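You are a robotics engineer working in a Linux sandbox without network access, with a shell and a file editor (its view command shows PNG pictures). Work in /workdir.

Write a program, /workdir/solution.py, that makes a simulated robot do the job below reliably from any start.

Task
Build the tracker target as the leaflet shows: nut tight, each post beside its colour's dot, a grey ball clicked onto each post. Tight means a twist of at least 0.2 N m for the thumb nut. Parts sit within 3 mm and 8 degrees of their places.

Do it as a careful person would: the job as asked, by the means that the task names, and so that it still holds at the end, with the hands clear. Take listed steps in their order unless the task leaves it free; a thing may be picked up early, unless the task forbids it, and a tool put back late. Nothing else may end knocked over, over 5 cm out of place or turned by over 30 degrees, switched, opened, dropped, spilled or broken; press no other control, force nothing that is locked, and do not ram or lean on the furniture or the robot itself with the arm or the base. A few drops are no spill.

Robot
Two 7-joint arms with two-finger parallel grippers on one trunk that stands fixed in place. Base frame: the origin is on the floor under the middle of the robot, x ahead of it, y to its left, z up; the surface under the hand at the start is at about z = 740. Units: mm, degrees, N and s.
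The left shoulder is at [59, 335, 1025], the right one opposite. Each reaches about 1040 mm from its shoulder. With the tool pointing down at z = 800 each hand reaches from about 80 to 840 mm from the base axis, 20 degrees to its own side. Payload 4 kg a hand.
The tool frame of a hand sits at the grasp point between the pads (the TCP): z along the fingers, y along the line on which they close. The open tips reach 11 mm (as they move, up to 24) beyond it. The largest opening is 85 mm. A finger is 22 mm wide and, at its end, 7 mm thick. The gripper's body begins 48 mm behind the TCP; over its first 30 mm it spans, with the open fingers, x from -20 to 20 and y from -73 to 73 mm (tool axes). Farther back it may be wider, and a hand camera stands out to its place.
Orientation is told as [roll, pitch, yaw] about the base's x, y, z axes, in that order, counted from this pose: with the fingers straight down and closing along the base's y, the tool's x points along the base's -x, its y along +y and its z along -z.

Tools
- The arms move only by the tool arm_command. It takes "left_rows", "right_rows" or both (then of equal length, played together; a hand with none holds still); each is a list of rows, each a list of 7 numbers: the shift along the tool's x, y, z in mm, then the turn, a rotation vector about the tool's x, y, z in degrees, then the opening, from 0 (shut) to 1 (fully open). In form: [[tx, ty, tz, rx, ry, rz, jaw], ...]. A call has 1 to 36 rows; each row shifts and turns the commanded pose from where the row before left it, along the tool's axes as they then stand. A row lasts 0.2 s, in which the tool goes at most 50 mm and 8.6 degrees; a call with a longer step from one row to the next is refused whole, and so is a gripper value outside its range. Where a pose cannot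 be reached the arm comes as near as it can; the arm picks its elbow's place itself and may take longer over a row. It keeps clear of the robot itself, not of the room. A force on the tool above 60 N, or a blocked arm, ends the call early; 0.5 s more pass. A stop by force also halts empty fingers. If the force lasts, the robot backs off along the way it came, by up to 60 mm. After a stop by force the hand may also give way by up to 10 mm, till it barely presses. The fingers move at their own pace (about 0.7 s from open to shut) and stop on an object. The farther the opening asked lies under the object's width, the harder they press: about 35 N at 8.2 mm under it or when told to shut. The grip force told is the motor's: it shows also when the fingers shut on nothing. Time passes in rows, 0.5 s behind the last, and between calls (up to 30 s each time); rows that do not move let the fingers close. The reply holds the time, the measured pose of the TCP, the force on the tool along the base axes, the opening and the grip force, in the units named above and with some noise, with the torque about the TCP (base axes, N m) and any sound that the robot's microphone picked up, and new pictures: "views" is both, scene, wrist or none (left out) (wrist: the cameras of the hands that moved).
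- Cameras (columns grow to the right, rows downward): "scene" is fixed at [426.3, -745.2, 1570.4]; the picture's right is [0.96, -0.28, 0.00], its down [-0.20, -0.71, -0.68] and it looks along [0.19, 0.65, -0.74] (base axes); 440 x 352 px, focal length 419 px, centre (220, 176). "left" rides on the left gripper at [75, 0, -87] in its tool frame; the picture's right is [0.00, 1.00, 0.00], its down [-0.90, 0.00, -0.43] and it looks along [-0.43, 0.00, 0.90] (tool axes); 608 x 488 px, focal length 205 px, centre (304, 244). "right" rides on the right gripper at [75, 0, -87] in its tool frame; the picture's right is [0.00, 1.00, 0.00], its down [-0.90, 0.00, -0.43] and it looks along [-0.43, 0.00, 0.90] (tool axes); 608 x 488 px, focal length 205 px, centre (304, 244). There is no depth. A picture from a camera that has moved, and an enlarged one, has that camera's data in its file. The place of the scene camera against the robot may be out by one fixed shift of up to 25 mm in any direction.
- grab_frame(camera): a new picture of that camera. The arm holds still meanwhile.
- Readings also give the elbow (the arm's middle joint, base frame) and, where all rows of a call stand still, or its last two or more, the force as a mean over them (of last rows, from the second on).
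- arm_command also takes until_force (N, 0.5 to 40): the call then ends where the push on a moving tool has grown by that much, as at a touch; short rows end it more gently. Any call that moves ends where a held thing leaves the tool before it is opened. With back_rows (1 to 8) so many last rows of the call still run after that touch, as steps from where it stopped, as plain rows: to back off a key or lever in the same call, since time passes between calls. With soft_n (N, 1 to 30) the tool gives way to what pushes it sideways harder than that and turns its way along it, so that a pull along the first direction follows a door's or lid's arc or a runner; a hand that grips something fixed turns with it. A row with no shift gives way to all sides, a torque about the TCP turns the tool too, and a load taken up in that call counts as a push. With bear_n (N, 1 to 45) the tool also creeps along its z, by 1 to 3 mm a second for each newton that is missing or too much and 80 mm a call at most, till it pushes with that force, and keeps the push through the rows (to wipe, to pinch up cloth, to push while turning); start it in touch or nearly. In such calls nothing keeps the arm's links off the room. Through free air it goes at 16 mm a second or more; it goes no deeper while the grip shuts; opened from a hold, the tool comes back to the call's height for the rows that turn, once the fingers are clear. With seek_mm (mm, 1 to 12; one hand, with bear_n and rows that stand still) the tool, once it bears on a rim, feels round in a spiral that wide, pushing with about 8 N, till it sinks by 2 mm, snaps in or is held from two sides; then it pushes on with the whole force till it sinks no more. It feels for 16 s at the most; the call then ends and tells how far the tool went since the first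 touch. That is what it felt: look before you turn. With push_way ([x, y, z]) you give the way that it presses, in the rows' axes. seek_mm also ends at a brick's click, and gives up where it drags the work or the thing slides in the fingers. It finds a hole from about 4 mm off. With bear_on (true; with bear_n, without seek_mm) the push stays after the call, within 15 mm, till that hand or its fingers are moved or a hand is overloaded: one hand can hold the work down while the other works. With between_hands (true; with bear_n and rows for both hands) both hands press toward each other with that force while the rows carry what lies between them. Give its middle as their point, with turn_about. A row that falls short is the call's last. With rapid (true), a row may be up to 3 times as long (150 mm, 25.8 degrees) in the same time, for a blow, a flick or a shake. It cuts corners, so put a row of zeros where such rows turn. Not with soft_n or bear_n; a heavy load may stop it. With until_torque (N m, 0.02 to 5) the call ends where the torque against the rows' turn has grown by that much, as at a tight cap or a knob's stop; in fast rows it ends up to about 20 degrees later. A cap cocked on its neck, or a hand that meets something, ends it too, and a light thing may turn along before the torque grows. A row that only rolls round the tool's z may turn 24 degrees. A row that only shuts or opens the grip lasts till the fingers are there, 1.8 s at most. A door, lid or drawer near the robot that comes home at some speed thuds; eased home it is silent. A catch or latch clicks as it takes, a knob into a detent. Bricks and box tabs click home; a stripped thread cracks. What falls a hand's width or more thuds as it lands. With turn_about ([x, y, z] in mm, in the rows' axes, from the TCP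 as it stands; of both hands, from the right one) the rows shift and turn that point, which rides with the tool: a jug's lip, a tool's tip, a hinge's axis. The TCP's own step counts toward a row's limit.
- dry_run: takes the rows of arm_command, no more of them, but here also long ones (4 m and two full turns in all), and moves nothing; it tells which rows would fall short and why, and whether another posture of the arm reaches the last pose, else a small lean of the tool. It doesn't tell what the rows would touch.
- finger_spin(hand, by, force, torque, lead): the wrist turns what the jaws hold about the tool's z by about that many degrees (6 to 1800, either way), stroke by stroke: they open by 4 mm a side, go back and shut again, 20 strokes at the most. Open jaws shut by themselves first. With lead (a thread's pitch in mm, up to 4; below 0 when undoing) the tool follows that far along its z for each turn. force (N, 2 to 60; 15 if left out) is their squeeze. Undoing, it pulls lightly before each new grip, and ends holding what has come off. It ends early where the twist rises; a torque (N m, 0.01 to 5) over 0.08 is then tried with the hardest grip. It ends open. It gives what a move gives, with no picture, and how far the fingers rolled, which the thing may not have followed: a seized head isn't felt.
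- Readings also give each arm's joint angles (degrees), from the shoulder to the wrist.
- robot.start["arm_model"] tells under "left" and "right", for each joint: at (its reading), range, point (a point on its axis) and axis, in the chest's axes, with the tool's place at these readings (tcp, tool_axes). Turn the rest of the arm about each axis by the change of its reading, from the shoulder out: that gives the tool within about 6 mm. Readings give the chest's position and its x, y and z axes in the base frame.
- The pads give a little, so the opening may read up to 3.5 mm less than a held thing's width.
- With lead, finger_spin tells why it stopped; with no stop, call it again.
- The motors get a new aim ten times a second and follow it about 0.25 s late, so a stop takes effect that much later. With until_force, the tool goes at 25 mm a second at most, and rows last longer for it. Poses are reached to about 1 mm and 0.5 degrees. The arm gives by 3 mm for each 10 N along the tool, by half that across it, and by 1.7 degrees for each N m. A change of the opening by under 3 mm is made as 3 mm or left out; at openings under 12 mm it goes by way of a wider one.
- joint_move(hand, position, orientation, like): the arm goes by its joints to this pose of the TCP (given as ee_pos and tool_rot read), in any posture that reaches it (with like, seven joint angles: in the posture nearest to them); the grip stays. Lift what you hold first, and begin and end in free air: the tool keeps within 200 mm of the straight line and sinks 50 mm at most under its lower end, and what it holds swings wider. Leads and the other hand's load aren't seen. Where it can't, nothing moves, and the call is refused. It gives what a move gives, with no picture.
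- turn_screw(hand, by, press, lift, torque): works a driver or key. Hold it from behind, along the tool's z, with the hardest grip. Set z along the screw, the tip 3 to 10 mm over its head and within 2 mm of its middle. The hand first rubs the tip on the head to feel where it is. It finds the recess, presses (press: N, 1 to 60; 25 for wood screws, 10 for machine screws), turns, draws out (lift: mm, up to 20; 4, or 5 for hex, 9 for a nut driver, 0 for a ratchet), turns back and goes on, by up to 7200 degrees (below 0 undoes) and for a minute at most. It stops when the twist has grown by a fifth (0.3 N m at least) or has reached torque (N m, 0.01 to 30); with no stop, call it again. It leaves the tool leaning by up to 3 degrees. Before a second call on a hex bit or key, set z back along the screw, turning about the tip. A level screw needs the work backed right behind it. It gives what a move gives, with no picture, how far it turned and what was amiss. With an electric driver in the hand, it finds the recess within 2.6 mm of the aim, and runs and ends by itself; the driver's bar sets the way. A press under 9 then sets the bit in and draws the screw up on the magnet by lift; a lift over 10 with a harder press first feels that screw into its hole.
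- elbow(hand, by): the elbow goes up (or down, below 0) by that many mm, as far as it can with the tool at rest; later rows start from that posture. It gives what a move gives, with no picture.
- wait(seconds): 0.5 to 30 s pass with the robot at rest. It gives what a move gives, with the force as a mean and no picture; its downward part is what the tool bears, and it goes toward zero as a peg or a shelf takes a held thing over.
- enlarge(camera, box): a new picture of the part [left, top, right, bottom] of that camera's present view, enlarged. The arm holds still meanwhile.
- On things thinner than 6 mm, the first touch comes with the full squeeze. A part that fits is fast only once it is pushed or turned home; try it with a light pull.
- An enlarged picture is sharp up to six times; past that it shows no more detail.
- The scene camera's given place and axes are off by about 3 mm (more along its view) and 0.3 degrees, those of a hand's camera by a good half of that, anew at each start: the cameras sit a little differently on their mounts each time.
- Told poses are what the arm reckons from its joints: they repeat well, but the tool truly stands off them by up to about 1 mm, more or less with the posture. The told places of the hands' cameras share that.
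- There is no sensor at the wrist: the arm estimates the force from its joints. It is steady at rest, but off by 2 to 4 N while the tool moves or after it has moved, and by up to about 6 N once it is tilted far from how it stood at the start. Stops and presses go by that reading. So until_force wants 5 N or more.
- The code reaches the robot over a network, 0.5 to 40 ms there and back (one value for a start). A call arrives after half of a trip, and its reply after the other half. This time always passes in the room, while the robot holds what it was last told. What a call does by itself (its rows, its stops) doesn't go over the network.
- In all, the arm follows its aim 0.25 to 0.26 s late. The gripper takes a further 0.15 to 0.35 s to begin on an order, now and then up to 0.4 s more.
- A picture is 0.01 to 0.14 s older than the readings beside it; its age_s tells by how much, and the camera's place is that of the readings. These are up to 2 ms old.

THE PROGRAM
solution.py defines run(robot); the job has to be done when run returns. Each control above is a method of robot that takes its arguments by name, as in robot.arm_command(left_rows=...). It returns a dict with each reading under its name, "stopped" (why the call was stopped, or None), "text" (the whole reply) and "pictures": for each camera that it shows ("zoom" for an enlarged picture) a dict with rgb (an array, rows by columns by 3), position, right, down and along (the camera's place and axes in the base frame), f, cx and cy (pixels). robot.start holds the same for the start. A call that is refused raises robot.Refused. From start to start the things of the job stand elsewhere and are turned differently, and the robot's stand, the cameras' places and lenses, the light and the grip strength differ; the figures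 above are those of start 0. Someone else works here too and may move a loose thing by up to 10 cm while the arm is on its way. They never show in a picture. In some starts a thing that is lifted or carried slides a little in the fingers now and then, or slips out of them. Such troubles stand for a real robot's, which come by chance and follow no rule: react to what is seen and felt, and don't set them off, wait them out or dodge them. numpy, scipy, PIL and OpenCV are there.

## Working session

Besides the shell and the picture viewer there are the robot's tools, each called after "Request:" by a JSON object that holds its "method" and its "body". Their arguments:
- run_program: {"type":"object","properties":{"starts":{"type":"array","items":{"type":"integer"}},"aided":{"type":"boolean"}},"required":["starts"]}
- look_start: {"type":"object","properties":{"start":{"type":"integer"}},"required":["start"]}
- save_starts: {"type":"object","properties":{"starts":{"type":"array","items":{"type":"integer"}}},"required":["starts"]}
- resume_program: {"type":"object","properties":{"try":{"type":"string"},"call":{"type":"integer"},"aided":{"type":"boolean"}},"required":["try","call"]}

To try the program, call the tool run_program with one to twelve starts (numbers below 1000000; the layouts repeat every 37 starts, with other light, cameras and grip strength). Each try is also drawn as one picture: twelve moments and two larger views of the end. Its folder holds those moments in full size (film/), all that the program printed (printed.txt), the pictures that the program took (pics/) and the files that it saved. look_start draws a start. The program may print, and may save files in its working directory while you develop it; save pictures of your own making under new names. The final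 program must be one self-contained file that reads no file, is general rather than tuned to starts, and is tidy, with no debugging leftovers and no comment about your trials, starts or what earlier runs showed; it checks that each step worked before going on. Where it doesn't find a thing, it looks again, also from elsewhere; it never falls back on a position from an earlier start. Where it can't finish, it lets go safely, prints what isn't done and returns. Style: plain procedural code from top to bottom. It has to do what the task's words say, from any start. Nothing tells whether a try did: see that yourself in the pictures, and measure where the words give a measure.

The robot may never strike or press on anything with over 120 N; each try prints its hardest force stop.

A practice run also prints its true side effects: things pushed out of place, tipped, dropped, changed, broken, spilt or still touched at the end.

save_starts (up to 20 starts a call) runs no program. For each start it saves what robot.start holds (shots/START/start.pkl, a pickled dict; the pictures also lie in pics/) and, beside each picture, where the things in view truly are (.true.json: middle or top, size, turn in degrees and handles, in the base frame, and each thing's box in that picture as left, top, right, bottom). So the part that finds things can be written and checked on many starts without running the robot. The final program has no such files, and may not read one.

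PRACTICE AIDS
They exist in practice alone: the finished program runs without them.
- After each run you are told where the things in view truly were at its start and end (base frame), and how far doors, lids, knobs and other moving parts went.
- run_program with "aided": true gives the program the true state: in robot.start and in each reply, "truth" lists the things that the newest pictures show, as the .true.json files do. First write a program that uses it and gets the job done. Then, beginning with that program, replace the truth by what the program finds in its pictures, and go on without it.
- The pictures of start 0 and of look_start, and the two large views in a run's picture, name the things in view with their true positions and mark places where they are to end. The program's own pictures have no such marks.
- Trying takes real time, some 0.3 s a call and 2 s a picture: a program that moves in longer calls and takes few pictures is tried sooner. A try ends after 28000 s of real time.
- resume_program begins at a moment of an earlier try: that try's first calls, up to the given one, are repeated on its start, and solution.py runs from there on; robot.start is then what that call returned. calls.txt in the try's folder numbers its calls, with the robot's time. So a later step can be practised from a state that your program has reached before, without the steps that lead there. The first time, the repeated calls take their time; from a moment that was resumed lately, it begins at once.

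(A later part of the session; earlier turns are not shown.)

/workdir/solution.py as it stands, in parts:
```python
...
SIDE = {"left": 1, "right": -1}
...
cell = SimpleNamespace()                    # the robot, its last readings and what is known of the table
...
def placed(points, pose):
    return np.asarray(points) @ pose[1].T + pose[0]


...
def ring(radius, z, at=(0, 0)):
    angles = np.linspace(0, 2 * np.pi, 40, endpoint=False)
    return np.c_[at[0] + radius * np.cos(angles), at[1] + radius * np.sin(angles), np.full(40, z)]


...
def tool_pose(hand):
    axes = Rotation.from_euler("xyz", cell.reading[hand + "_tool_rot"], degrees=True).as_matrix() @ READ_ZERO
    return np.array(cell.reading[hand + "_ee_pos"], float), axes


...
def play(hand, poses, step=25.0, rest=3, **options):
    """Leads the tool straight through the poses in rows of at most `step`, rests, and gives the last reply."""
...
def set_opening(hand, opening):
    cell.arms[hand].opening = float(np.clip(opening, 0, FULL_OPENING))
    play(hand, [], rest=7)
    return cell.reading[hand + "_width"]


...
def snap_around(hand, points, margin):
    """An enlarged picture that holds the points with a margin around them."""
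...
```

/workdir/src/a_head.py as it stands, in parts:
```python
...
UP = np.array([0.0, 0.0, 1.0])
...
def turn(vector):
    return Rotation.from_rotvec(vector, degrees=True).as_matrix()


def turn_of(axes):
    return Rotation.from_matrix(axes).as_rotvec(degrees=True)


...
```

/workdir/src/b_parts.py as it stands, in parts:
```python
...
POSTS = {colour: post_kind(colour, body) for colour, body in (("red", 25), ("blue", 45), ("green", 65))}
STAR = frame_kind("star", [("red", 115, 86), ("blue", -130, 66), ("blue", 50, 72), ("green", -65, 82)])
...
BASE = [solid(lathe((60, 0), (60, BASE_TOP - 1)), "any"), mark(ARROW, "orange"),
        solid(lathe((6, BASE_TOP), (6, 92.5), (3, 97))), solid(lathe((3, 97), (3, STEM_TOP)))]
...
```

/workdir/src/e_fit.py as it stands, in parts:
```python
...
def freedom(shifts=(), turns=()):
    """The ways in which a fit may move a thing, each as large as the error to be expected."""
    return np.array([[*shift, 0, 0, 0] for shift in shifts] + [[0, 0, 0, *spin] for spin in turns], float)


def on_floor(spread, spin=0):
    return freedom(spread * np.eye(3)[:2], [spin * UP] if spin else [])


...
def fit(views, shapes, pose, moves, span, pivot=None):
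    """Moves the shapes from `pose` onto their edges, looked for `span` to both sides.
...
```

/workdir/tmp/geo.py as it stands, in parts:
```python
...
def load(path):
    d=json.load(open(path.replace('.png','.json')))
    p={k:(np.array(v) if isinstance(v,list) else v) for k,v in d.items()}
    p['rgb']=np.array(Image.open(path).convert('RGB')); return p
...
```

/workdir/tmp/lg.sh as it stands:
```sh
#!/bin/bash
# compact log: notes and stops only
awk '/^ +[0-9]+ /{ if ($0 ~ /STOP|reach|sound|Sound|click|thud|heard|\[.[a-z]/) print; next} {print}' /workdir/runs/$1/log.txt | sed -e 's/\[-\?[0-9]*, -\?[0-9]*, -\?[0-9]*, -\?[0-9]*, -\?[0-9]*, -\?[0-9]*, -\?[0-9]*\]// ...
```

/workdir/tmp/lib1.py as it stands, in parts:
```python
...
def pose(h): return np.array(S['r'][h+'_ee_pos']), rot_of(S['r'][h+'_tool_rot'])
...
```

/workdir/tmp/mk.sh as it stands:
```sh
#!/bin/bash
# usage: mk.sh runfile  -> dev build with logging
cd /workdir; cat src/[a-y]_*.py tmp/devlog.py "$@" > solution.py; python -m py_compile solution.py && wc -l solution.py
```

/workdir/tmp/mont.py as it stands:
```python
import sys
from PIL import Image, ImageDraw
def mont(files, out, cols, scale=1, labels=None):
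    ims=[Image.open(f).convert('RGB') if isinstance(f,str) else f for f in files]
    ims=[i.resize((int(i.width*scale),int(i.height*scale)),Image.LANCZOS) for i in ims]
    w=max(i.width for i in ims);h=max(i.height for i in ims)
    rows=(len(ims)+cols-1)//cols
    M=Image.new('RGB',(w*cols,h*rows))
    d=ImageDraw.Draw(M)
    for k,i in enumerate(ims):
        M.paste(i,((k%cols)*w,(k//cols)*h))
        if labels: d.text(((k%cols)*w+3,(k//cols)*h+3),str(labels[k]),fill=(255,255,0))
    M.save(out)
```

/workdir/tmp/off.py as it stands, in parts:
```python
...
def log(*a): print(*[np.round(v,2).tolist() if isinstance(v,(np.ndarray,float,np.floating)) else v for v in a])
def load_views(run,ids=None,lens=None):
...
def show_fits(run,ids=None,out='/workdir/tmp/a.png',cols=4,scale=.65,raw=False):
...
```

```bash
cd /workdir && ls runs | tail -8 && ls runs/012_start8 && tmp/lg.sh 012_start8 200 | head -150
```

```text
010_start33
010_start34
010_start36
010_start8
010_start9
011_start22
012_start22
012_start8
calls.txt
film
film.png
fits.pkl
log.txt
pics
printed.txt
solution.py
views.pkl
survey [('short spacer', [478.0, 23.0, 740.0], np.True_), ('star', [813.0, 285.0, 740.0], np.True_), ('long spacer', [782.0, 78.0, 740.0], np.True_), ('bar', [768.0, -117.0, 740.0], np.True_), ('thumb
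PLAN short spacer on the stem [477.88, 23.37, 740.0] right 1.23 30 35 True [624.82, -45.43, 756.0] 0.4
MOVED green post [637.21, 206.2, 744.0] [692.39, 267.81, 746.0] 0.89
close 41 short spacer [477.52, 23.81, 740.0] [-0.36, 0.44, 0.0] True [(0.54), (0.53)]
load 47 short spacer 0.28 grip shift [-2.26, -0.25, 3.93] foot [-2.77, -0.25, 3.55] [-0.0, -2.45, -0.0]
load 49 short spacer 0.51 grip shift [-2.5, 0.06, 3.8] foot [-1.26, 0.06, 4.58] [-0.0, 5.6, -0.0]
seat 50 short spacer on the stem 0.95 69.99 [0.31, 0.57, 0.0]
over [0.01, -0.28, 96.44]
down [-0.14, -0.41, -0.37]
PLAN star on the stem [813.29, 285.05, 740.0] left 0.25 -30 15 True [624.82, -45.43, 776.0] 0.4
close 63 star [813.77, 285.08, 740.0] [0.47, 0.02, 0.0] True [(0.88)]
load 69 star 0.61 grip shift [-0.64, 0.3, 1.34] foot [-0.69, 0.3, 1.33] [0.07, -0.22, -0.26]
load 72 star 0.59 grip shift [0.14, -0.1, 0.36] foot [0.12, -0.1, 0.36] [0.01, -0.09, -0.05]
seat 73 star on the stem 0.9 29.82 [0.05, 0.98, 0.0]
over [0.56, -0.43, 75.73]
  77 arm_c l 135.0 [624.1, -44.3, 854.5] -7.6 15.6 F [0.8, -1.7, -0.9] w 30.3 29.0  {'until_force': 8} ["STOP:touch"]
down [0.28, -0.15, 43.73]
pushed [0.29, -0.23, -1.86]
PLAN long spacer on the stem [781.84, 78.32, 740.0] left 0.14 -15 25 True [624.82, -45.43, 792.0] -29.6
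close 84 long spacer [782.47, 78.17, 740.0] [0.63, -0.15, 0.0] True [(0.94), (0.94)]
load 90 long spacer 0.29 grip shift [1.78, -0.59, -2.08] foot [4.06, -0.59, -1.15] [0.0, 5.63, 0.0]
load 92 long spacer 0.43 grip shift [-3.02, 0.21, 2.92] foot [-4.12, 0.21, 2.37] [-0.0, -2.83, 0.0]
seat 93 long spacer on the stem 0.9 35.84 [-0.44, 1.57, 0.0]
over [0.21, -0.32, 60.51]
down [-0.15, 0.33, -1.49]
PLAN bar on the stem [767.78, -116.88, 740.0] right 0.4 45 15 True [624.82, -45.43, 822.0] 0.4
close 106 bar [768.69, -116.35, 740.0] [0.91, 0.54, 0.0] True [(0.82)]
load 112 bar 0.93 grip shift [-0.67, -0.28, 0.6] foot [-0.19, -0.28, 0.73] [0.29, 1.91, -1.06]
load 114 bar 0.89 grip shift [-0.69, 0.49, -0.06] foot [-0.75, 0.49, -0.08] [-0.01, -0.25, 0.03]
seat 115 bar on the stem 0.9 29.65 [0.08, -0.1, 0.0]
over [2.36, -0.76, 31.42]
  119 arm_c r 214.7 [626.5, -47.4, 871.4] -13.0 14.0 F [0.5, 1.4, -1.1] w 28.9 29.6  {'until_force': 8} ["STOP:touch"]
down [1.88, -2.0, 13.42]
pushed [2.67, -1.57, 7.22]
  121 arm_c r 234.2 [625.9, -45.9, 859.9] -17.1 14.6 F [0.2, 0.0, 17.3] w 28.9 30.3  {'bear_n': 22, 'push_way': 1, 'seek_mm': 4} ['the right tool went since the first touch: [-1.0, 1.1, -5.3]']
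sought [1.59, -0.75, 1.92]
PLAN thumb nut tight [591.25, -195.5, 740.0] right 0.36 15 0 True [624.9, -45.53, 838.0] 15.39
close 127 thumb nut [591.87, -195.13, 740.0] [0.61, 0.37, 0.0] True [(0.84), (0.83)]
load 133 thumb nut 0.63 grip shift [-0.87, -0.0, 1.23] foot [-1.22, -0.0, 1.23] [-0.0, -1.82, -0.0]
load 135 thumb nut 0.66 grip shift [0.6, -0.12, -0.18] foot [0.64, -0.12, -0.18] [-0.0, 0.21, 0.0]
seat 136 thumb nut tight 0.84 189.05 [0.21, 0.44, 0.0]
over [0.5, -0.55, 13.16]
  140 arm_c r 262.4 [624.8, -45.3, 870.4] 29.0 1.7 F [0.8, 0.8, 0.3] w 24.1 29.5  {'until_force': 8} ["STOP:touch"]
down [0.22, 0.11, 4.56]
  141 finge r 325.4 [624.2, -45.3, 867.0] -151.1 -1.5 F [0.6, 1.4, -1.3] w 36.3 0.0  {'by': 1500, 'force': 15, 'torque': 0.3, 'lead': 1.0} ['fingers rolled: 900.0', 'strokes: 6']
spin [0.26, -0.43, 1.18] 
  142 finge r 384.5 [625.0, -45.4, 864.2] -151.2 -0.6 F [0.9, 1.8, -2.5] w 37.4 0.0  {'by': 1500, 'force': 15, 'torque': 0.3, 'lead': 1.0} ['fingers rolled: 720.0', 'strokes: 5']
spin [0.73, -0.83, -1.63] 
  143 finge r 448.5 [624.3, -45.2, 861.9] 0.5 1.9 F [1.0, 1.8, -1.8] w 37.4 0.0  {'by': 1500, 'force': 15, 'torque': 0.3, 'lead': 1.0} ['STOP:the twist at the wrist rose to the torque asked for', 'fin
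spin [-0.09, -0.37, -3.94] 
PLAN red post on the star [433.76, 4.5, 740.0] right 0.02 45 15 True [587.99, 33.24, 782.0] -14.61
close 149 red post [434.4, 5.7, 740.0] [0.64, 1.2, 0.0] True [(0.89), (0.89)]
load 155 red post 0.64 grip shift [1.28, -0.2, -1.77] foot [0.36, -0.2, -2.03] [0.0, -2.03, 0.0]
load 157 red post 0.63 grip shift [-0.01, 0.06, -0.81] foot [-0.23, 0.06, -0.88] [-0.0, -0.49, 0.0]
seat 158 red post on the star 0.8 139.63 [-0.86, -0.91, 0.0]
over [-0.27, 0.23, 12.23]
down [0.39, 0.47, 0.54]
pushed [1.81, 1.62, -0.88]
PLAN blue post on the star [581.69, 255.7, 744.0] left 0.03 -15 15 True [582.8, -95.31, 782.0] -29.61
close 171 blue post [582.46, 255.7, 744.0] [0.77, -0.01, 0.0] True [(0.77), (0.77)]
load 177 blue post 0.65 grip shift [1.5, -0.06, -1.4] foot [0.55, -0.06, -1.66] [-0.0, -1.2, 0.0]
load 179 blue post 0.77 grip shift [-1.01, -0.16, 1.5] foot [-0.46, -0.16, 1.65] [-0.0, 0.69, -0.0]
seat 180 blue post on the star 0.8 142.26 [0.24, 0.01, 0.0]
over [0.28, -0.28, 12.15]
down [0.28, -0.08, -1.95]
pushed [3.98, -3.66, -2.77]
PLAN blue post on the star [637.13, 255.11, 744.0] right 0.19 45 25 True [670.77, 11.02, 782.0] -14.61
close 194 blue post [637.26, 254.97, 744.0] [0.13, -0.14, 0.0] True [(0.88), (0.88)]
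load 200 blue post 0.57 grip shift [0.88, -0.15, -0.16] foot [0.36, -0.15, -0.4] [-0.0, -0.7, -0.0]
load 202 blue post 0.64 grip shift [-1.03, 0.09, 0.9] foot [-0.95, 0.09, 0.94] [-0.0, 0.12, -0.0]
seat 203 blue post on the star 0.9 104.0 [-0.51, -0.21, 0.0]
over [-0.82, -0.09, 12.5]
down [-0.37, -0.29, -0.66]
pushed [1.35, 0.73, -2.98]
PLAN green post on the star [637.01, 304.94, 744.0] left 0.02 0 15 True [660.04, -118.53, 782.0] -29.61
MOVED green post [692.39, 267.81, 746.0] [632.43, 197.66, 744.0] 0.65
close 216 green post [636.64, 305.52, 744.0] [-0.37, 0.58, 0.0] True [(0.67), (0.68)]
load 222 green post 0.53 grip shift [-0.84, 0.06, 0.68] foot [-1.04, 0.06, 0.63] [0.0, -0.17, -0.0]
load 224 green post 0.65 grip shift [0.34, 0.26, -0.16] foot [0.48, 0.26, -0.13] [-0.0, 0.12, 0.0]
seat 225 green post on the star 0.86 132.69 [0.13, 0.24, 0.0]
over [-0.47, -0.65, 11.97]
down [-0.27, -0.15, -2.53]
pushed [5.85, -3.85, -3.54]
PLAN red post on the bar [406.46, 289.96, 740.0] left 0.37 0 0 True [573.3, -39.09, 828.0] -29.61
close 237 red post [406.58, 289.93, 740.0] [0.12, -0.03, 0.0] True [(0.85), (0.85)]
load 243 red post 0.69 grip shift [2.84, 0.14, -3.42] foot [-0.16, 0.14, -3.58] [0.0, -6.39, 0.0]
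load 245 red post 0.66 grip shift [0.84, 0.01, -1.01] foot [0.46, 0.01, -1.05] [-0.0, -0.82, 0.0]
seat 246 red post on the bar 0.75 142.5 [0.09, 3.21, 0.0]
over [0.14, 0.39, 13.18]
  250 arm_c l 657.5 [569.4, -33.9, 866.4] -30.0 6.7 F [0.7, -2.3, 0.7] w 11.8 29.4  {'until_force': 8} ["STOP:touch"]
down [-0.36, -0.11, 3.18]
pushed [2.06, -1.76, 0.24]
PLAN green post on the bar [632.43, 197.66, 744.0] left 0.02 -15 15 True [682.71, -50.19, 828.0] -14.61
close 257 green post [636.72, 205.53, 744.0] [4.29, 7.87, 0.0] True [(0.04), (0.7)]
PLAN green post on the bar [636.73, 205.55, 744.0] left 0.02 -15 15 True [682.71, -50.19, 828.0] -14.61
close 260 green post [636.77, 205.55, 744.0] [0.03, -0.01, 0.0] True [(0.64), (0.64)]
load 266 green post 0.57 grip shift [-0.75, 0.49, 0.47] foot [-0.87, 0.49, 0.44] [0.0, -0.1, 0.0]
load 268 green post 0.57 grip shift [-0.02, -0.45, -0.14] foot [0.2, -0.45, -0.08] [0.0, 0.2, -0.0]
seat 269 green post on the bar 0.64 96.33 [-0.54, -0.71, 0.0]
over [0.96, 0.72, 12.99]
down [0.36, 0.82, -1.61]
pushed [6.64, -2.84, -3.89]
PLAN ball on the red post on the star [538.38, -352.91, 740.0] right 0.55 15 15 True [587.14, 32.33, 817.0] 15.39
close 282 ball [538.76, -352.14, 740.0] [0.38, 0.77, 0.0] True [(0.93), (0.93)]
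load 288 ball 0.25 grip shift [-0.05, -0.05, 0.28] foot [0.22, -0.05, 0.35] [-0.0, 1.1, -0.0]
load 290 ball 0.38 grip shift [0.07, -0.31, 0.47] foot [0.29, -0.31, 0.52] [0.0, 0.9, 0.0]
seat 291 ball on the red post on the star 0.9 65.44 [0.86, 0.82, 0.0]
over [-0.78, 1.24, 6.93]
down [-0.08, 1.06, -1.5]
  296 arm_c r 740.9 [589.4, 35.1, 843.0] 30.9 15.3 F [0.8, 1.6, 21.8] w 18.1 29.7  {'bear_n': 22, 'push_way': 1} ['heard: snap']
pushed [4.69, 3.9, -3.12]
PLAN ball on the blue post on the star [604.28, -334.57, 748.0] right 0.34 -45 5 True [583.04, -95.3, 837.0] 75.39
close 302 ball [604.07, -334.84, 748.0] [-0.22, -0.27, 0.0] True [(0.96)]
load 308 ball 0.33 grip shift [-0.19, 0.59, -0.07] foot [-0.2, 0.59, -0.07] [-0.0, -0.03, 0.0]
load 310 ball 0.46 grip shift [0.6, -0.87, -0.05] foot [0.3, -0.87, -0.08] [-0.0, -1.2, -0.0]
seat 311 ball on the blue post on the star 0.84 61.05 [0.62, -0.16, 0.0]
over [-1.37, -0.2, 9.39]
down [-0.47, -0.0, -0.31]
  316 arm_c r 776.3 [585.2, -95.2, 863.4] 30.2 7.6 F [-0.1, -0.7, 22.2] w 18.5 30.4  {'bear_n': 22, 'push_way': 1} ['heard: snap']
pushed [3.83, 1.83, -1.96]
PLAN ball on the blue post on the star [692.96, -167.68, 740.0] right 0.5 60 15 True [670.26, 10.81, 837.0] -59.61
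close 322 ball [693.13, -166.48, 740.0] [0.16, 1.2, 0.0] True [(0.96), (0.96)]
load 328 ball 0.31 grip shift [-0.01, -0.3, 0.51] foot [0.06, -0.3, 0.53] [0.0, 0.29, 0.0]
load 330 ball 0.39 grip shift [-0.62, 0.32, -0.45] foot [-1.1, 0.32, -0.59] [-0.0, -1.99, 0.0]
seat 331 ball on the blue post on the star 0.93 68.05 [0.15, -0.71, 0.0]
over [0.14, 0.38, 9.65]
down [0.44, 0.68, -1.05]
  336 arm_c r 811.5 [673.7, 13.1, 863.0] 0.4 18.4 F [-0.5, 0.1, 20.7] w 18.9 29.9  {'bear_n': 22, 'push_way': 1} ['heard: snap']
pushed [6.5, 3.23, -3.37]
PLAN ball on the green post on the star [521.13, -309.87, 740.0] right 0.08 0 10 True [660.17, -118.29, 857.0] 15.39
close 342 ball [521.59, -309.54, 740.0] [0.46, 0.33, 0.0] True [(0.92), (0.92)]
load 348 ball 0.37 grip shift [-0.38, 0.21, 0.51] foot [-0.37, 0.21, 0.51] [0.0, 0.0, -0.0]
load 350 ball 0.41 grip shift [-0.22, -0.18, -0.04] foot [-0.22, -0.18, -0.04] [0.0, 0.02, -0.0]
seat 351 ball on the green post on the star 0.89 64.97 [0.68, -0.67, 0.0]
over [-0.2, 0.15, 9.64]
down [0.1, 0.05, -1.36]
  356 arm_c r 845.4 [663.5, -117.8, 882.7] 15.4 11.5 F [0.7, 1.3, 21.4] w 18.9 30.0  {'bear_n': 22, 'push_way': 1} ['heard: snap']
pushed [6.19, 2.26, -3.47]
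PLAN ball on the red post on the bar [738.27, -362.61, 740.0] right 0.01 0 15 True [573.39, -35.88, 863.0] 30.39
close 362 ball [738.63, -362.51, 740.0] [0.35, 0.1, 0.0] True [(0.87), (0.86)]
load 368 ball 0.28 grip shift [-0.04, 0.23, 0.44] foot [-0.05, 0.23, 0.44] [-0.0, -0.03, 0.0]
load 370 ball 0.34 grip shift [-0.11, -0.0, 1.1] foot [-0.03, -0.0, 1.12] [0.0, 0.32, 0.0]
seat 371 ball on the red post on the bar 0.91 66.48 [0.75, -0.18, 0.0]
over [-0.25, -0.24, 8.7]
down [0.55, -0.14, -1.2]
  376 arm_c r 880.0 [575.6, -35.3, 887.2] 30.3 16.0 F [-0.5, -0.8, 21.8] w 18.1 29.7  {'bear_n': 22, 'push_way': 1} ['heard: snap']
pushed [5.08, 3.03, -3.8]
PLAN ball on the green post on the bar [599.31, -294.27, 748.0] right 0.02 0 15 True [682.17, -50.9, 903.0] 30.39
close 382 ball [599.75, -293.93, 748.0] [0.44, 0.34, 0.0] True [(0.95)]
load 388 ball 0.14 grip shift [-0.9, 0.22, -0.99] foot [0.5, 0.22, -0.7] [0.0, 5.67, -0.0]
```

```bash
cd /workdir && ls runs/012_start8/film | head -20; cat runs/012_start8/printed.txt | head; nproc; free -g | head -2
```

```text
00_0s.png
01_25s.png
02_67s.png
03_98s.png
04_133s.png
05_169s.png
06_211s.png
07_325s.png
08_500s.png
09_623s.png
10_774s.png
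11_927s.png
2
               total        used        free      shared  buff/cache   available
Mem:               3           0           3           0           0           3
```

View /workdir/runs/012_start8/film.png

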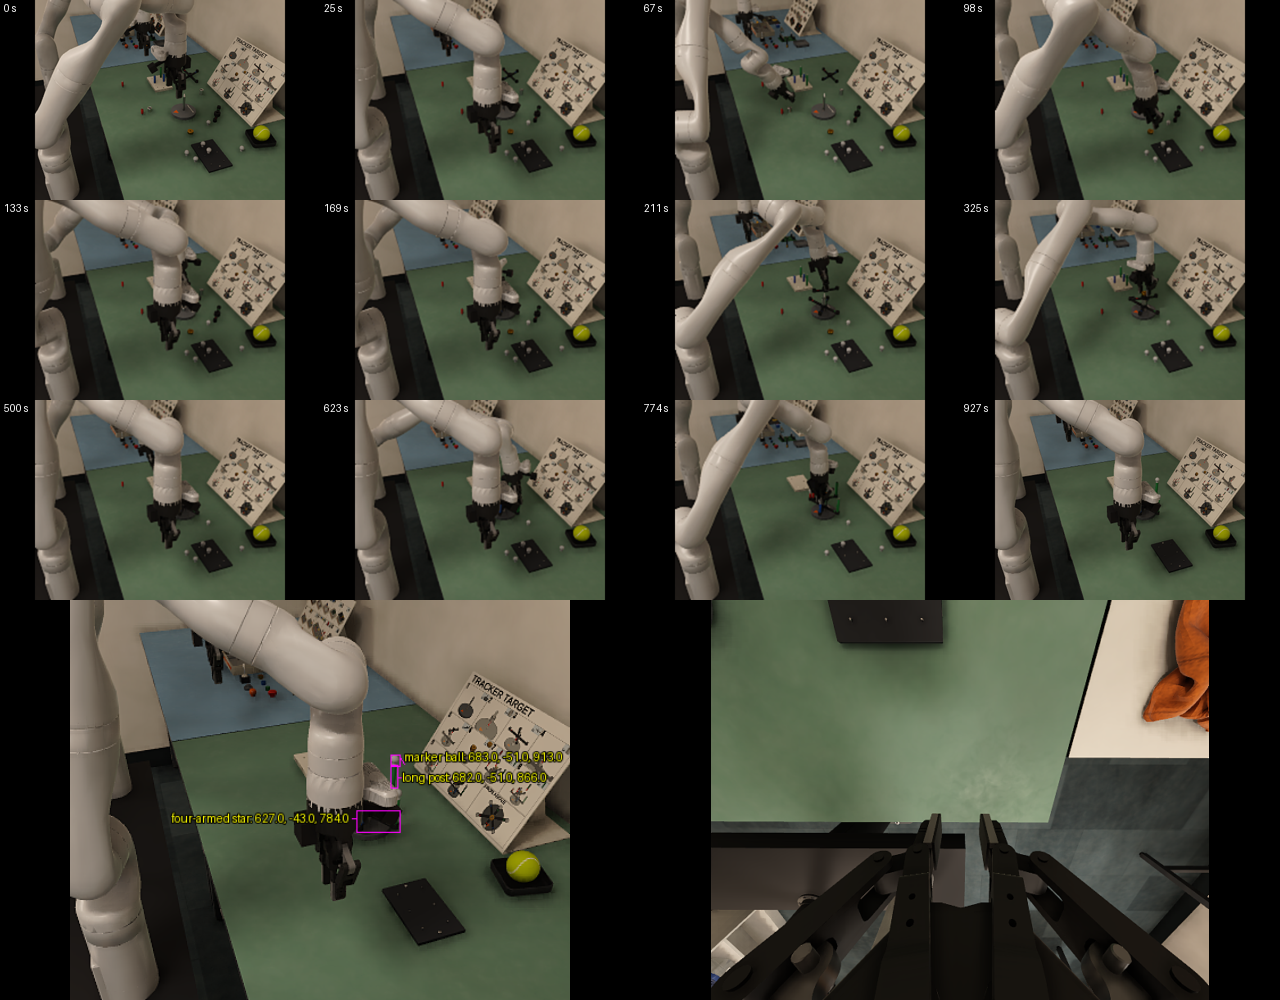

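```bash
cd /workdir && ls shots | head -50 | tr '\n' ' '; ls shots/0 shots/0/pics; ls tmp; cat tmp/truth.py; python - <<'E'
import json,glob
d=json.load(open(glob.glob('/workdir/shots/8/pics/*scene.true.json')[0]))
print(json.dumps(d)[:2500])
E
```

```text
0 1 10 11 12 13 14 15 16 17 18 19 2 20 21 22 23 24 25 26 27 28 29 3 30 31 32 33 34 35 36 4 5 6 7 8 9 shots/0:
pics
start.pkl

shots/0/pics:
000_left.json
000_left.png
000_left.true.json
000_right.json
000_right.png
000_right.true.json
000_scene.json
000_scene.png
000_scene.true.json
a.png
b.png
bundle.py
cal.pkl
cfg.py
devlog.py
dims.py
geo.py
grid.py
lg.sh
lib0.py
lib1.py
m0.png
m12.png
m24.png
mk.sh
mont.py
off.py
r1.py
t.py
t_plan.py
t_survey.py
truth.py
import json,pickle,collections
def truth(i):
    T={}
    for c in ('scene','left','right'):
        for t in json.load(open(f'shots/{i}/pics/000_{c}.true.json'))['things']:
            T[(t['name'],tuple(t['centre']) if 'centre' in t else str(t))]=t
    return list(T.values())
{"time_s": 0.0, "things": [{"name": "short spacer", "centre": [478.0, 24.0, 750.0], "size": [22.0, 22.0, 20.0], "yaw": -147.0, "tilt": 0, "foot_top_z": [740.0, 760.0], "box": [198, 188, 206, 198]}, {"name": "four-armed star", "centre": [817.0, 285.0, 748.0], "size": [170.0, 107.0, 16.0], "yaw": -113.0, "tilt": 0, "foot_top_z": [740.0, 756.0], "box": [259, 119, 288, 146]}, {"name": "long spacer", "centre": [783.0, 78.0, 755.0], "size": [22.0, 22.0, 30.0], "yaw": 162.0, "tilt": 0, "foot_top_z": [740.0, 770.0], "box": [289, 156, 297, 168]}, {"name": "two-armed bar", "centre": [770.0, -113.0, 748.0], "size": [32.0, 127.0, 16.0], "yaw": -33.0, "tilt": 0, "foot_top_z": [740.0, 756.0], "box": [313, 185, 327, 216]}, {"name": "long post", "centre": [637.0, 305.0, 784.0], "size": [12.0, 12.0, 81.0], "yaw":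 -90.0, "tilt": 0, "foot_top_z": [744.0, 825.0], "box": [220, 116, 223, 137]}, {"name": "medium post", "centre": [583.0, 255.0, 774.0], "size": [12.0, 12.0, 61.0], "yaw": -90.0, "tilt": 0, "foot_top_z": [744.0, 805.0], "box": [209, 132, 213, 147]}, {"name": "short post", "centre": [434.0, 6.0, 760.0], "size": [12.0, 12.0, 41.0], "yaw": -117.0, "tilt": 0, "foot_top_z": [740.0, 781.0], "box": [186, 190, 191, 203]}, {"name": "medium post", "centre": [637.0, 255.0, 774.0], "size": [12.0, 12.0, 61.0], "yaw": -90.0, "tilt": 0, "foot_top_z": [744.0, 805.0], "box": [225, 129, 229, 144]}, {"name": "long post", "centre": [637.0, 205.0, 784.0], "size": [12.0, 12.0, 81.0], "yaw": -90.0, "tilt": 0, "foot_top_z": [744.0, 825.0]}, {"name": "short post", "centre": [407.0, 290.0, 760.0], "size": [12.0, 12.0, 41.0], "yaw": 38.0, "tilt": 0, "foot_top_z": [740.0, 781.0], "box": [152, 143, 156, 154]}, {"name": "thumb nut", "centre": [592.0, -195.0, 747.0], "size": [26.0, 26.0, 15.0], "yaw": -90.0, "tilt": 0, "foot_top_z": [740.0, 755.0], "box": [268, 227, 279, 237]}, {"name": "marker ball", "centre": [522.0, -309.0, 752.0], "size": [19.0, 19.0, 24.0], "yaw": 148.0, "tilt": 0, "foot_top_z": [740.0, 764.0], "box": [263, 264, 272, 275]}, {"name": "marker ball", "centre": [600.0, -294.0, 760.0], "size": [19.0, 19.0, 24.0], "yaw": 139.0, "tilt": 0, "foot_top_z": [748.0, 772.0], "box": [292, 249, 300, 259]}, {"name": "marker ball", "centre": [539.0, -352.0, 752.0], "size": [19.0, 19.0, 24.0], "yaw": 118.0, "tilt": 0, "foot_top_z": [740.0, 764.0], "box": [278, 275, 287, 286]}, {"name": "marker ball", "centre": [693.0, -167.0, 752.0], "size": [19.0, 19.0, 24.0], "yaw": 120.0, "tilt": 0, "foot_
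```

```bash
cd /workdir && ls runs | tr '\n' ' '; ls pics | head -40 | tr '\n' ' '; for r in runs/00[1-4]*; do echo $r; ls $r/pics | head -30 | tr '\n' ' '; done
```

```text
002_start1 004_start0 005_start0 006_start0 007_start0 008_start2 008_start4 008_start9 009_start22 009_start24 009_start9 010_start0 010_start13 010_start16 010_start22 010_start24 010_start33 010_start34 010_start36 010_start8 010_start9 011_start22 012_start22 012_start8 runs/002_start1
000_left.json 000_left.png 000_right.json 000_right.png 000_scene.json 000_scene.png runs/004_start0
000_left.json 000_left.png 000_right.json 000_right.png 000_scene.json 000_scene.png 001_zoom.json 001_zoom.png 003_right.json 003_right.png 004_zoom.json 004_zoom.png 
```

View /workdir/runs/004_start0/pics/004_zoom.png

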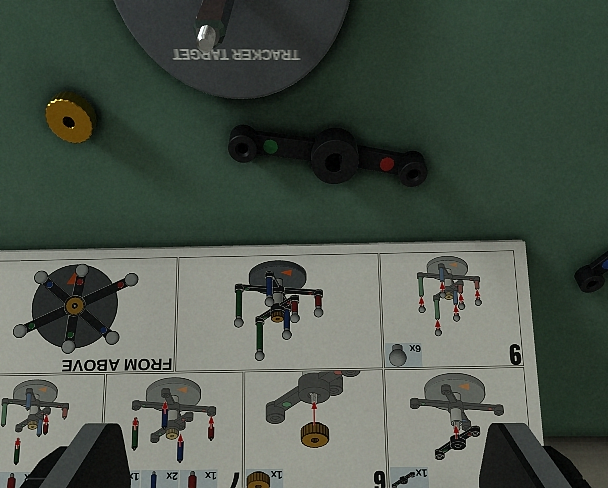

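```bash
cd /workdir && grep -n -A9 "^seat 269\|^seat 115\|^seat 351" runs/012_start8/log.txt | cut -c1-230; python - <<'E'
exec(open('tmp/off.py').read())
V=pickle.load(open('runs/012_start8/views.pkl','rb'))
ids=[d['id'] for d in V]
print([i for i in ids if 266<=i<=280 or 348<=i<=360])
show_fits('012_start8',[269,272,275,351,354,357],cols=3,scale=.8,raw=True)
E
```

```text
98:seat 115 bar on the stem 0.9 29.65 [0.08, -0.1, 0.0]
99-  116 arm_c r 211.0 [627.3, -47.1, 900.4] -13.1 13.5 F [2.4, 0.8, -1.3] w 30.0 29.9 [14, 49, -36, 68, 41, 65, -67]  
100-  117 arm_c r 212.7 [627.0, -46.1, 889.4] -13.0 14.0 F [0.4, -1.2, -1.2] w 30.0 29.4 [14, 49, -35, 70, 42, 62, -68]  
101-over [2.36, -0.76, 31.42]
102-  119 arm_c r 214.7 [626.5, -47.4, 871.4] -13.0 14.0 F [0.5, 1.4, -1.1] w 28.9 29.6 [14, 50, -34, 71, 42, 60, -69] {'until_force': 8} ["STOP:stopped in row 7 (right hand): the force on the tool changed by as much as was asked;
103-down [1.88, -2.0, 13.42]
104-  120 arm_c r 217.2 [626.9, -47.0, 865.2] -13.1 14.6 F [-5.2, -3.6, 19.6] w 28.9 29.6 [14, 50, -33, 72, 43, 58, -70] {'bear_n': 22, 'push_way': 1} 
105-pushed [2.67, -1.57, 7.22]
106-  121 arm_c r 234.2 [625.9, -45.9, 859.9] -17.1 14.6 F [0.2, 0.0, 17.3] w 28.9 30.3 [17, 50, -30, 72, 41, 58, -73] {'bear_n': 22, 'push_way': 1, 'seek_mm': 4} ['the right tool went since the first touch: [-1.0, 1.1, -5.3]']
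107-sought [1.59, -0.75, 1.92]
--
263:seat 269 green post on the bar 0.64 96.33 [-0.54, -0.71, 0.0]
264-  270 arm_c l 688.3 [679.9, -48.5, 932.3] -29.4 15.4 F [-0.7, 0.4, -0.8] w 11.8 30.3 [29, 52, -5, 46, 6, 65, -4]  
265-  271 arm_c l 690.1 [680.4, -48.9, 921.3] -29.4 15.4 F [-0.3, -0.7, 0.3] w 11.8 29.6 [29, 53, -5, 47, 6, 64, -4]  
266-over [0.96, 0.72, 12.99]
267-  273 arm_c l 692.9 [679.8, -48.8, 906.7] -29.4 15.4 F [-1.0, -1.0, -0.1] w 11.8 29.3 [29, 53, -5, 49, 6, 61, -5] {'until_force': 8} 
268-down [0.36, 0.82, -1.61]
269-  274 arm_c l 695.4 [684.0, -51.3, 904.3] -29.3 17.1 F [-1.8, -0.1, 21.3] w 11.8 29.5 [29, 53, -5, 51, 6, 58, -5] {'bear_n': 22, 'push_way': 1} 
270-pushed [6.64, -2.84, -3.89]
271-  276 arm_c l 698.2 [684.2, -51.2, 904.1] -29.4 17.2 F [-0.7, -0.9, -0.7] w 23.7 0.1 [29, 53, -5, 51, 6, 58, -5]  
272-  277 arm_c l 699.5 [680.5, -48.8, 906.8] -29.4 15.4 F [0.7, -1.4, -1.2] w 23.7 0.1 [29, 53, -5, 49, 6, 62, -5]  
--
349:seat 351 ball on the green post on the star 0.89 64.97 [0.68, -0.67, 0.0]
350-  352 arm_c r 838.8 [657.7, -119.6, 905.9] 15.4 9.9 F [0.4, 0.5, 0.0] w 18.9 29.9 [17, 43, -3, 68, 3, 58, -6]  
351-  353 arm_c r 840.5 [657.9, -119.7, 895.9] 15.4 9.9 F [0.7, 0.0, 0.0] w 18.9 29.6 [17, 44, -3, 69, 3, 56, -6]  
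352-over [-0.2, 0.15, 9.64]
353-  355 arm_c r 842.9 [658.2, -119.8, 884.9] 15.4 9.9 F [-0.3, 0.0, 1.2] w 18.9 29.8 [17, 44, -3, 70, 3, 55, -6] {'until_force': 8} 
354-down [0.1, 0.05, -1.36]
355-  356 arm_c r 845.4 [663.5, -117.8, 882.7] 15.4 11.5 F [0.7, 1.3, 21.4] w 18.9 30.0 [17, 44, -3, 71, 3, 52, -6] {'bear_n': 22, 'push_way': 1} ['heard: snap']
356-pushed [6.19, 2.26, -3.47]
357-  358 arm_c r 848.2 [664.0, -118.0, 882.2] 15.4 11.5 F [-0.7, 0.6, -0.9] w 30.7 0.0 [17, 44, -3, 71, 3, 52, -6]  
358-  359 arm_c r 849.6 [658.7, -119.7, 888.2] 15.4 9.8 F [1.3, 0.7, 0.1] w 30.7 0.0 [18, 44, -3, 69, 3, 55, -6]  
[266, 268, 269, 272, 275, 348, 350, 351, 354, 357]
```

View /workdir/tmp/a.png

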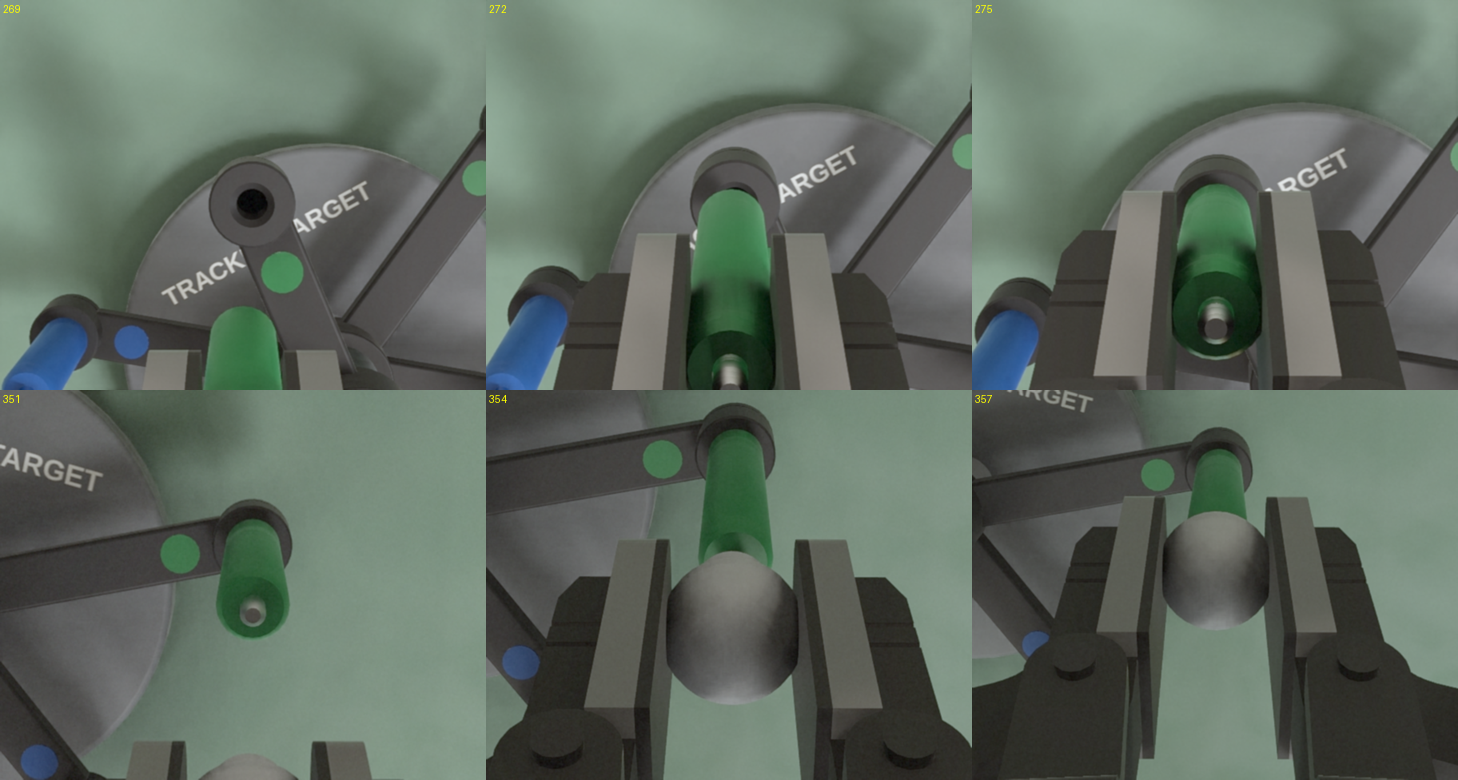

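```bash
cd /workdir && sed -n 272,276p runs/012_start8/log.txt | cut -c1-200; sed -n 272,279p runs/012_start8/calls.txt | cut -c1-250; python - <<'E'
exec(open('tmp/off.py').read())
V={v.id:v for v in load_views('012_start8',[269,272,275,351,354,357,291,294,297])}
base=(np.array([624.82,-45.43,740.]),turn(.4*UP))
star=(np.array([624.82,-45.43,776.]),turn(.4*UP))
for i in (351,354,357):
    v=V[i]
    r=fit([v],STAR.shapes[10:13],star,on_floor(6),8); log(i,'star arm',r.pose[0]-star[0],r.share)
    p=(np.array([660.17,-118.29,780.]),np.eye(3))
    r=fit([v],POSTS['green'].shapes,p,freedom(3*np.eye(3)[:2],4*np.eye(3)[:2]),5); log(i,'post',r.pose[0]-p[0],turn_of(r.pose[1]),r.share)
for i in (269,272,275):
    v=V[i]
    r=fit([v],BASE[:1],base,on_floor(6),8); log(i,'base',r.pose[0]-base[0],r.share)
    r=fit([v],STAR.shapes[4:7],star,on_floor(6),8); log(i,'star arm',r.pose[0]-star[0],r.share)
E
```

```text
  277 arm_c l 699.5 [680.5, -48.8, 906.8] -29.4 15.4 F [0.7, -1.4, -1.2] w 23.7 0.1 [29, 53, -5, 49, 6, 62, -5]  
PLAN ball on the red post on the star [538.38, -352.91, 740.0] right 0.55 15 15 True [587.14, 32.33, 817.0] 15.39
  278 arm_c l 705.2 [579.2, 289.3, 944.9] -13.8 7.1 F [1.4, -1.3, -0.4] w 23.7 0.1 [0, 29, -4, 87, 1, 56, 9]  
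  279 arm_c l 710.6 [381.4, 450.7, 981.3] 0.0 -0.3 F [0.5, -1.3, -1.4] w 23.7 0.1 [-18, 9, 2, 109, 0, 62, 21]  
  280 arm_c r 715.9 [534.2, -352.8, 823.7] 14.8 14.9 F [0.5, 1.3, -2.3] w 30.7 0.1 [-11, 32, -6, 113, -3, 20, 23]  
272 690.1 s enlarge
273 692.9 s arm_command
274 695.4 s arm_command
275 695.4 s enlarge
276 698.2 s arm_command
277 699.5 s arm_command
278 705.2 s arm_command
279 710.6 s arm_command
351 star arm [0.11, 0.4, 0.0] 0.65
351 post [0.3, -0.82, 0.0] [-0.11, 0.12, 0.0] 0.94
354 star arm [0.68, 0.26, 0.0] 0.66
354 post [0.64, -1.01, 0.0] [0.09, -0.42, 0.0] 0.72
357 star arm [0.49, 0.52, 0.0] 0.73
357 post [0.19, -0.86, 0.0] [-1.47, 3.69, 0.0] 0.53
269 base [-0.29, 1.44, 0.0] 0.75
269 star arm [-0.16, 0.13, 0.0] 0.73
272 base [-0.2, 1.3, 0.0] 0.8
272 star arm [0.06, -0.05, 0.0] 0.67
275 base [-0.37, 1.22, 0.0] 0.75
275 star arm [0.0, 0.0, 0.0] 0.0
```

```bash
cd /workdir && cp solution.py tmp/sol_012.py && cat > tmp/x1.py <<'E'
def run(robot):
    cell.robot, cell.reading = robot, robot.start
    h='right'
    cell.arms={k:SimpleNamespace(aim=tool_pose(k),opening=0.,lens=np.zeros(3),gains=None,load=None,hold=None) for k in SIDE}
    arm=cell.arms[h]
    p0=arm.aim
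    def go(d,**o):
        r=play(h,[(arm.aim[0]+d,arm.aim[1])],**o); log('   d',np.array(d,float),'rel',tool_pose(h)[0]-p0[0],'err',tool_pose(h)[0]-arm.aim[0]); return r
    for d in ([.5,0,0],[.5,0,0],[.5,0,0],[-.5,0,0],[-.5,0,0],[-.5,0,0],[-.5,0,0],[.5,0,0],[0,.5,0],[0,.5,0],[0,.5,0],[0,-.5,0],[0,-.5,0],[0,-.5,0],[0,-.5,0],[0,.5,0]):
        go(d,rest=3)
    go([0,0,-9],step=2)
    for i in range(14):
        r=go([0,0,-1],rest=3)
        if r[h+'_force'][2]>20: break
    go([0,0,4],rest=3)
    snap_around(h,placed(ring(25,20),tool_pose(h)),10)
    set_opening(h,31)
    go([0,0,25],step=8)
    snap_around(h,placed(ring(25,45),tool_pose(h)),10)
E
tmp/mk.sh tmp/x1.py
```

```text
1205 solution.py
```

Request:
{"method": "resume_program", "body": {"try": "012_start8", "call": 353}}

```text
start 8: the program crashed; ended at 884 s after 32 calls; force stops 0; side effects: target ball0 is still touched; picture: runs/013_start8/film.png
truly, at the start (base frame, mm): short spacer middle [478.0, 24.0, 750.0], turned -147.0 degrees; four-armed star middle [817.0, 285.0, 748.0], turned -113.0 degrees; long spacer middle [783.0, 78.0, 755.0], turned 162.0 degrees; two-armed bar middle [770.0, -113.0, 748.0], turned -33.0 degrees; long post middle [637.0, 305.0, 784.0], turned -90.0 degrees; medium post middle [583.0, 255.0, 774.0], turned -90.0 degrees; short post middle [434.0, 6.0, 760.0], turned -117.0 degrees; medium post middle [637.0, 255.0, 774.0], turned -90.0 degrees; long post middle [637.0, 205.0, 784.0], turned -90.0 degrees; short post middle [407.0, 290.0, 760.0], turned 38.0 degrees; thumb nut middle [592.0, -195.0, 747.0], turned -90.0 degrees; marker ball middle [522.0, -309.0, 752.0], turned 148.0 degrees; marker ball middle [600.0, -294.0, 760.0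], turned 139.0 degrees; marker ball middle [539.0, -352.0, 752.0], turned 118.0 degrees; marker ball middle [693.0, -167.0, 752.0], turned 120.0 degrees; marker ball middle [605.0, -334.0, 760.0], turned 96.0 degrees
truly, at the end (base frame, mm): short spacer middle [625.0, -45.0, 766.0], turned -146.0 degrees; four-armed star middle [627.0, -43.0, 784.0], turned -89.0 degrees; long spacer middle [625.0, -45.0, 807.0], turned 128.0 degrees; two-armed bar middle [628.0, -45.0, 830.0], turned -91.0 degrees; long post middle [662.0, -118.0, 820.0], turned -120.0 degrees; medium post middle [583.0, -96.0, 810.0], turned -121.0 degrees; short post middle [588.0, 33.0, 801.0], turned -132.0 degrees; medium post middle [670.0, 11.0, 810.0], turned -104.0 degrees; long post middle [682.0, -52.0, 866.0], turned -106.0 degrees; short post middle [574.0, -36.0, 846.0], turned 8.0 degrees; thumb nut middle [625.0, -45.0, 845.0], turned -112.0 degrees; marker ball middle [663.0, -118.0, 867.0], turned 163.0 degrees; marker ball middle [600.0, -294.0, 760.0], turned 139.0 degrees; marker ball middle [588.0, 33.0, 827.0], turned 134.0 degrees; marker ball middle [671.0, 11.0, 847.0], turned 61.0 degrees; marker ball middle [583.0, -96.0, 847.0], turned 170.0 degrees
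Traceback (most recent call last):
  File "solution.py", line 1202, in run
    snap_around(h,placed(ring(25,20),tool_pose(h)),10)
    ~~~~~~~~~~~^^^^^^^^^^^^^^^^^^^^^^^^^^^^^^^^^^^^^^^
  File "solution.py", line 383, in snap_around
    whole = cell.robot.start["pictures"][hand]
            ~~~~~~~~~~~~~~~~~~~~~~~~~~~~^^^^^^
KeyError: 'right'
```

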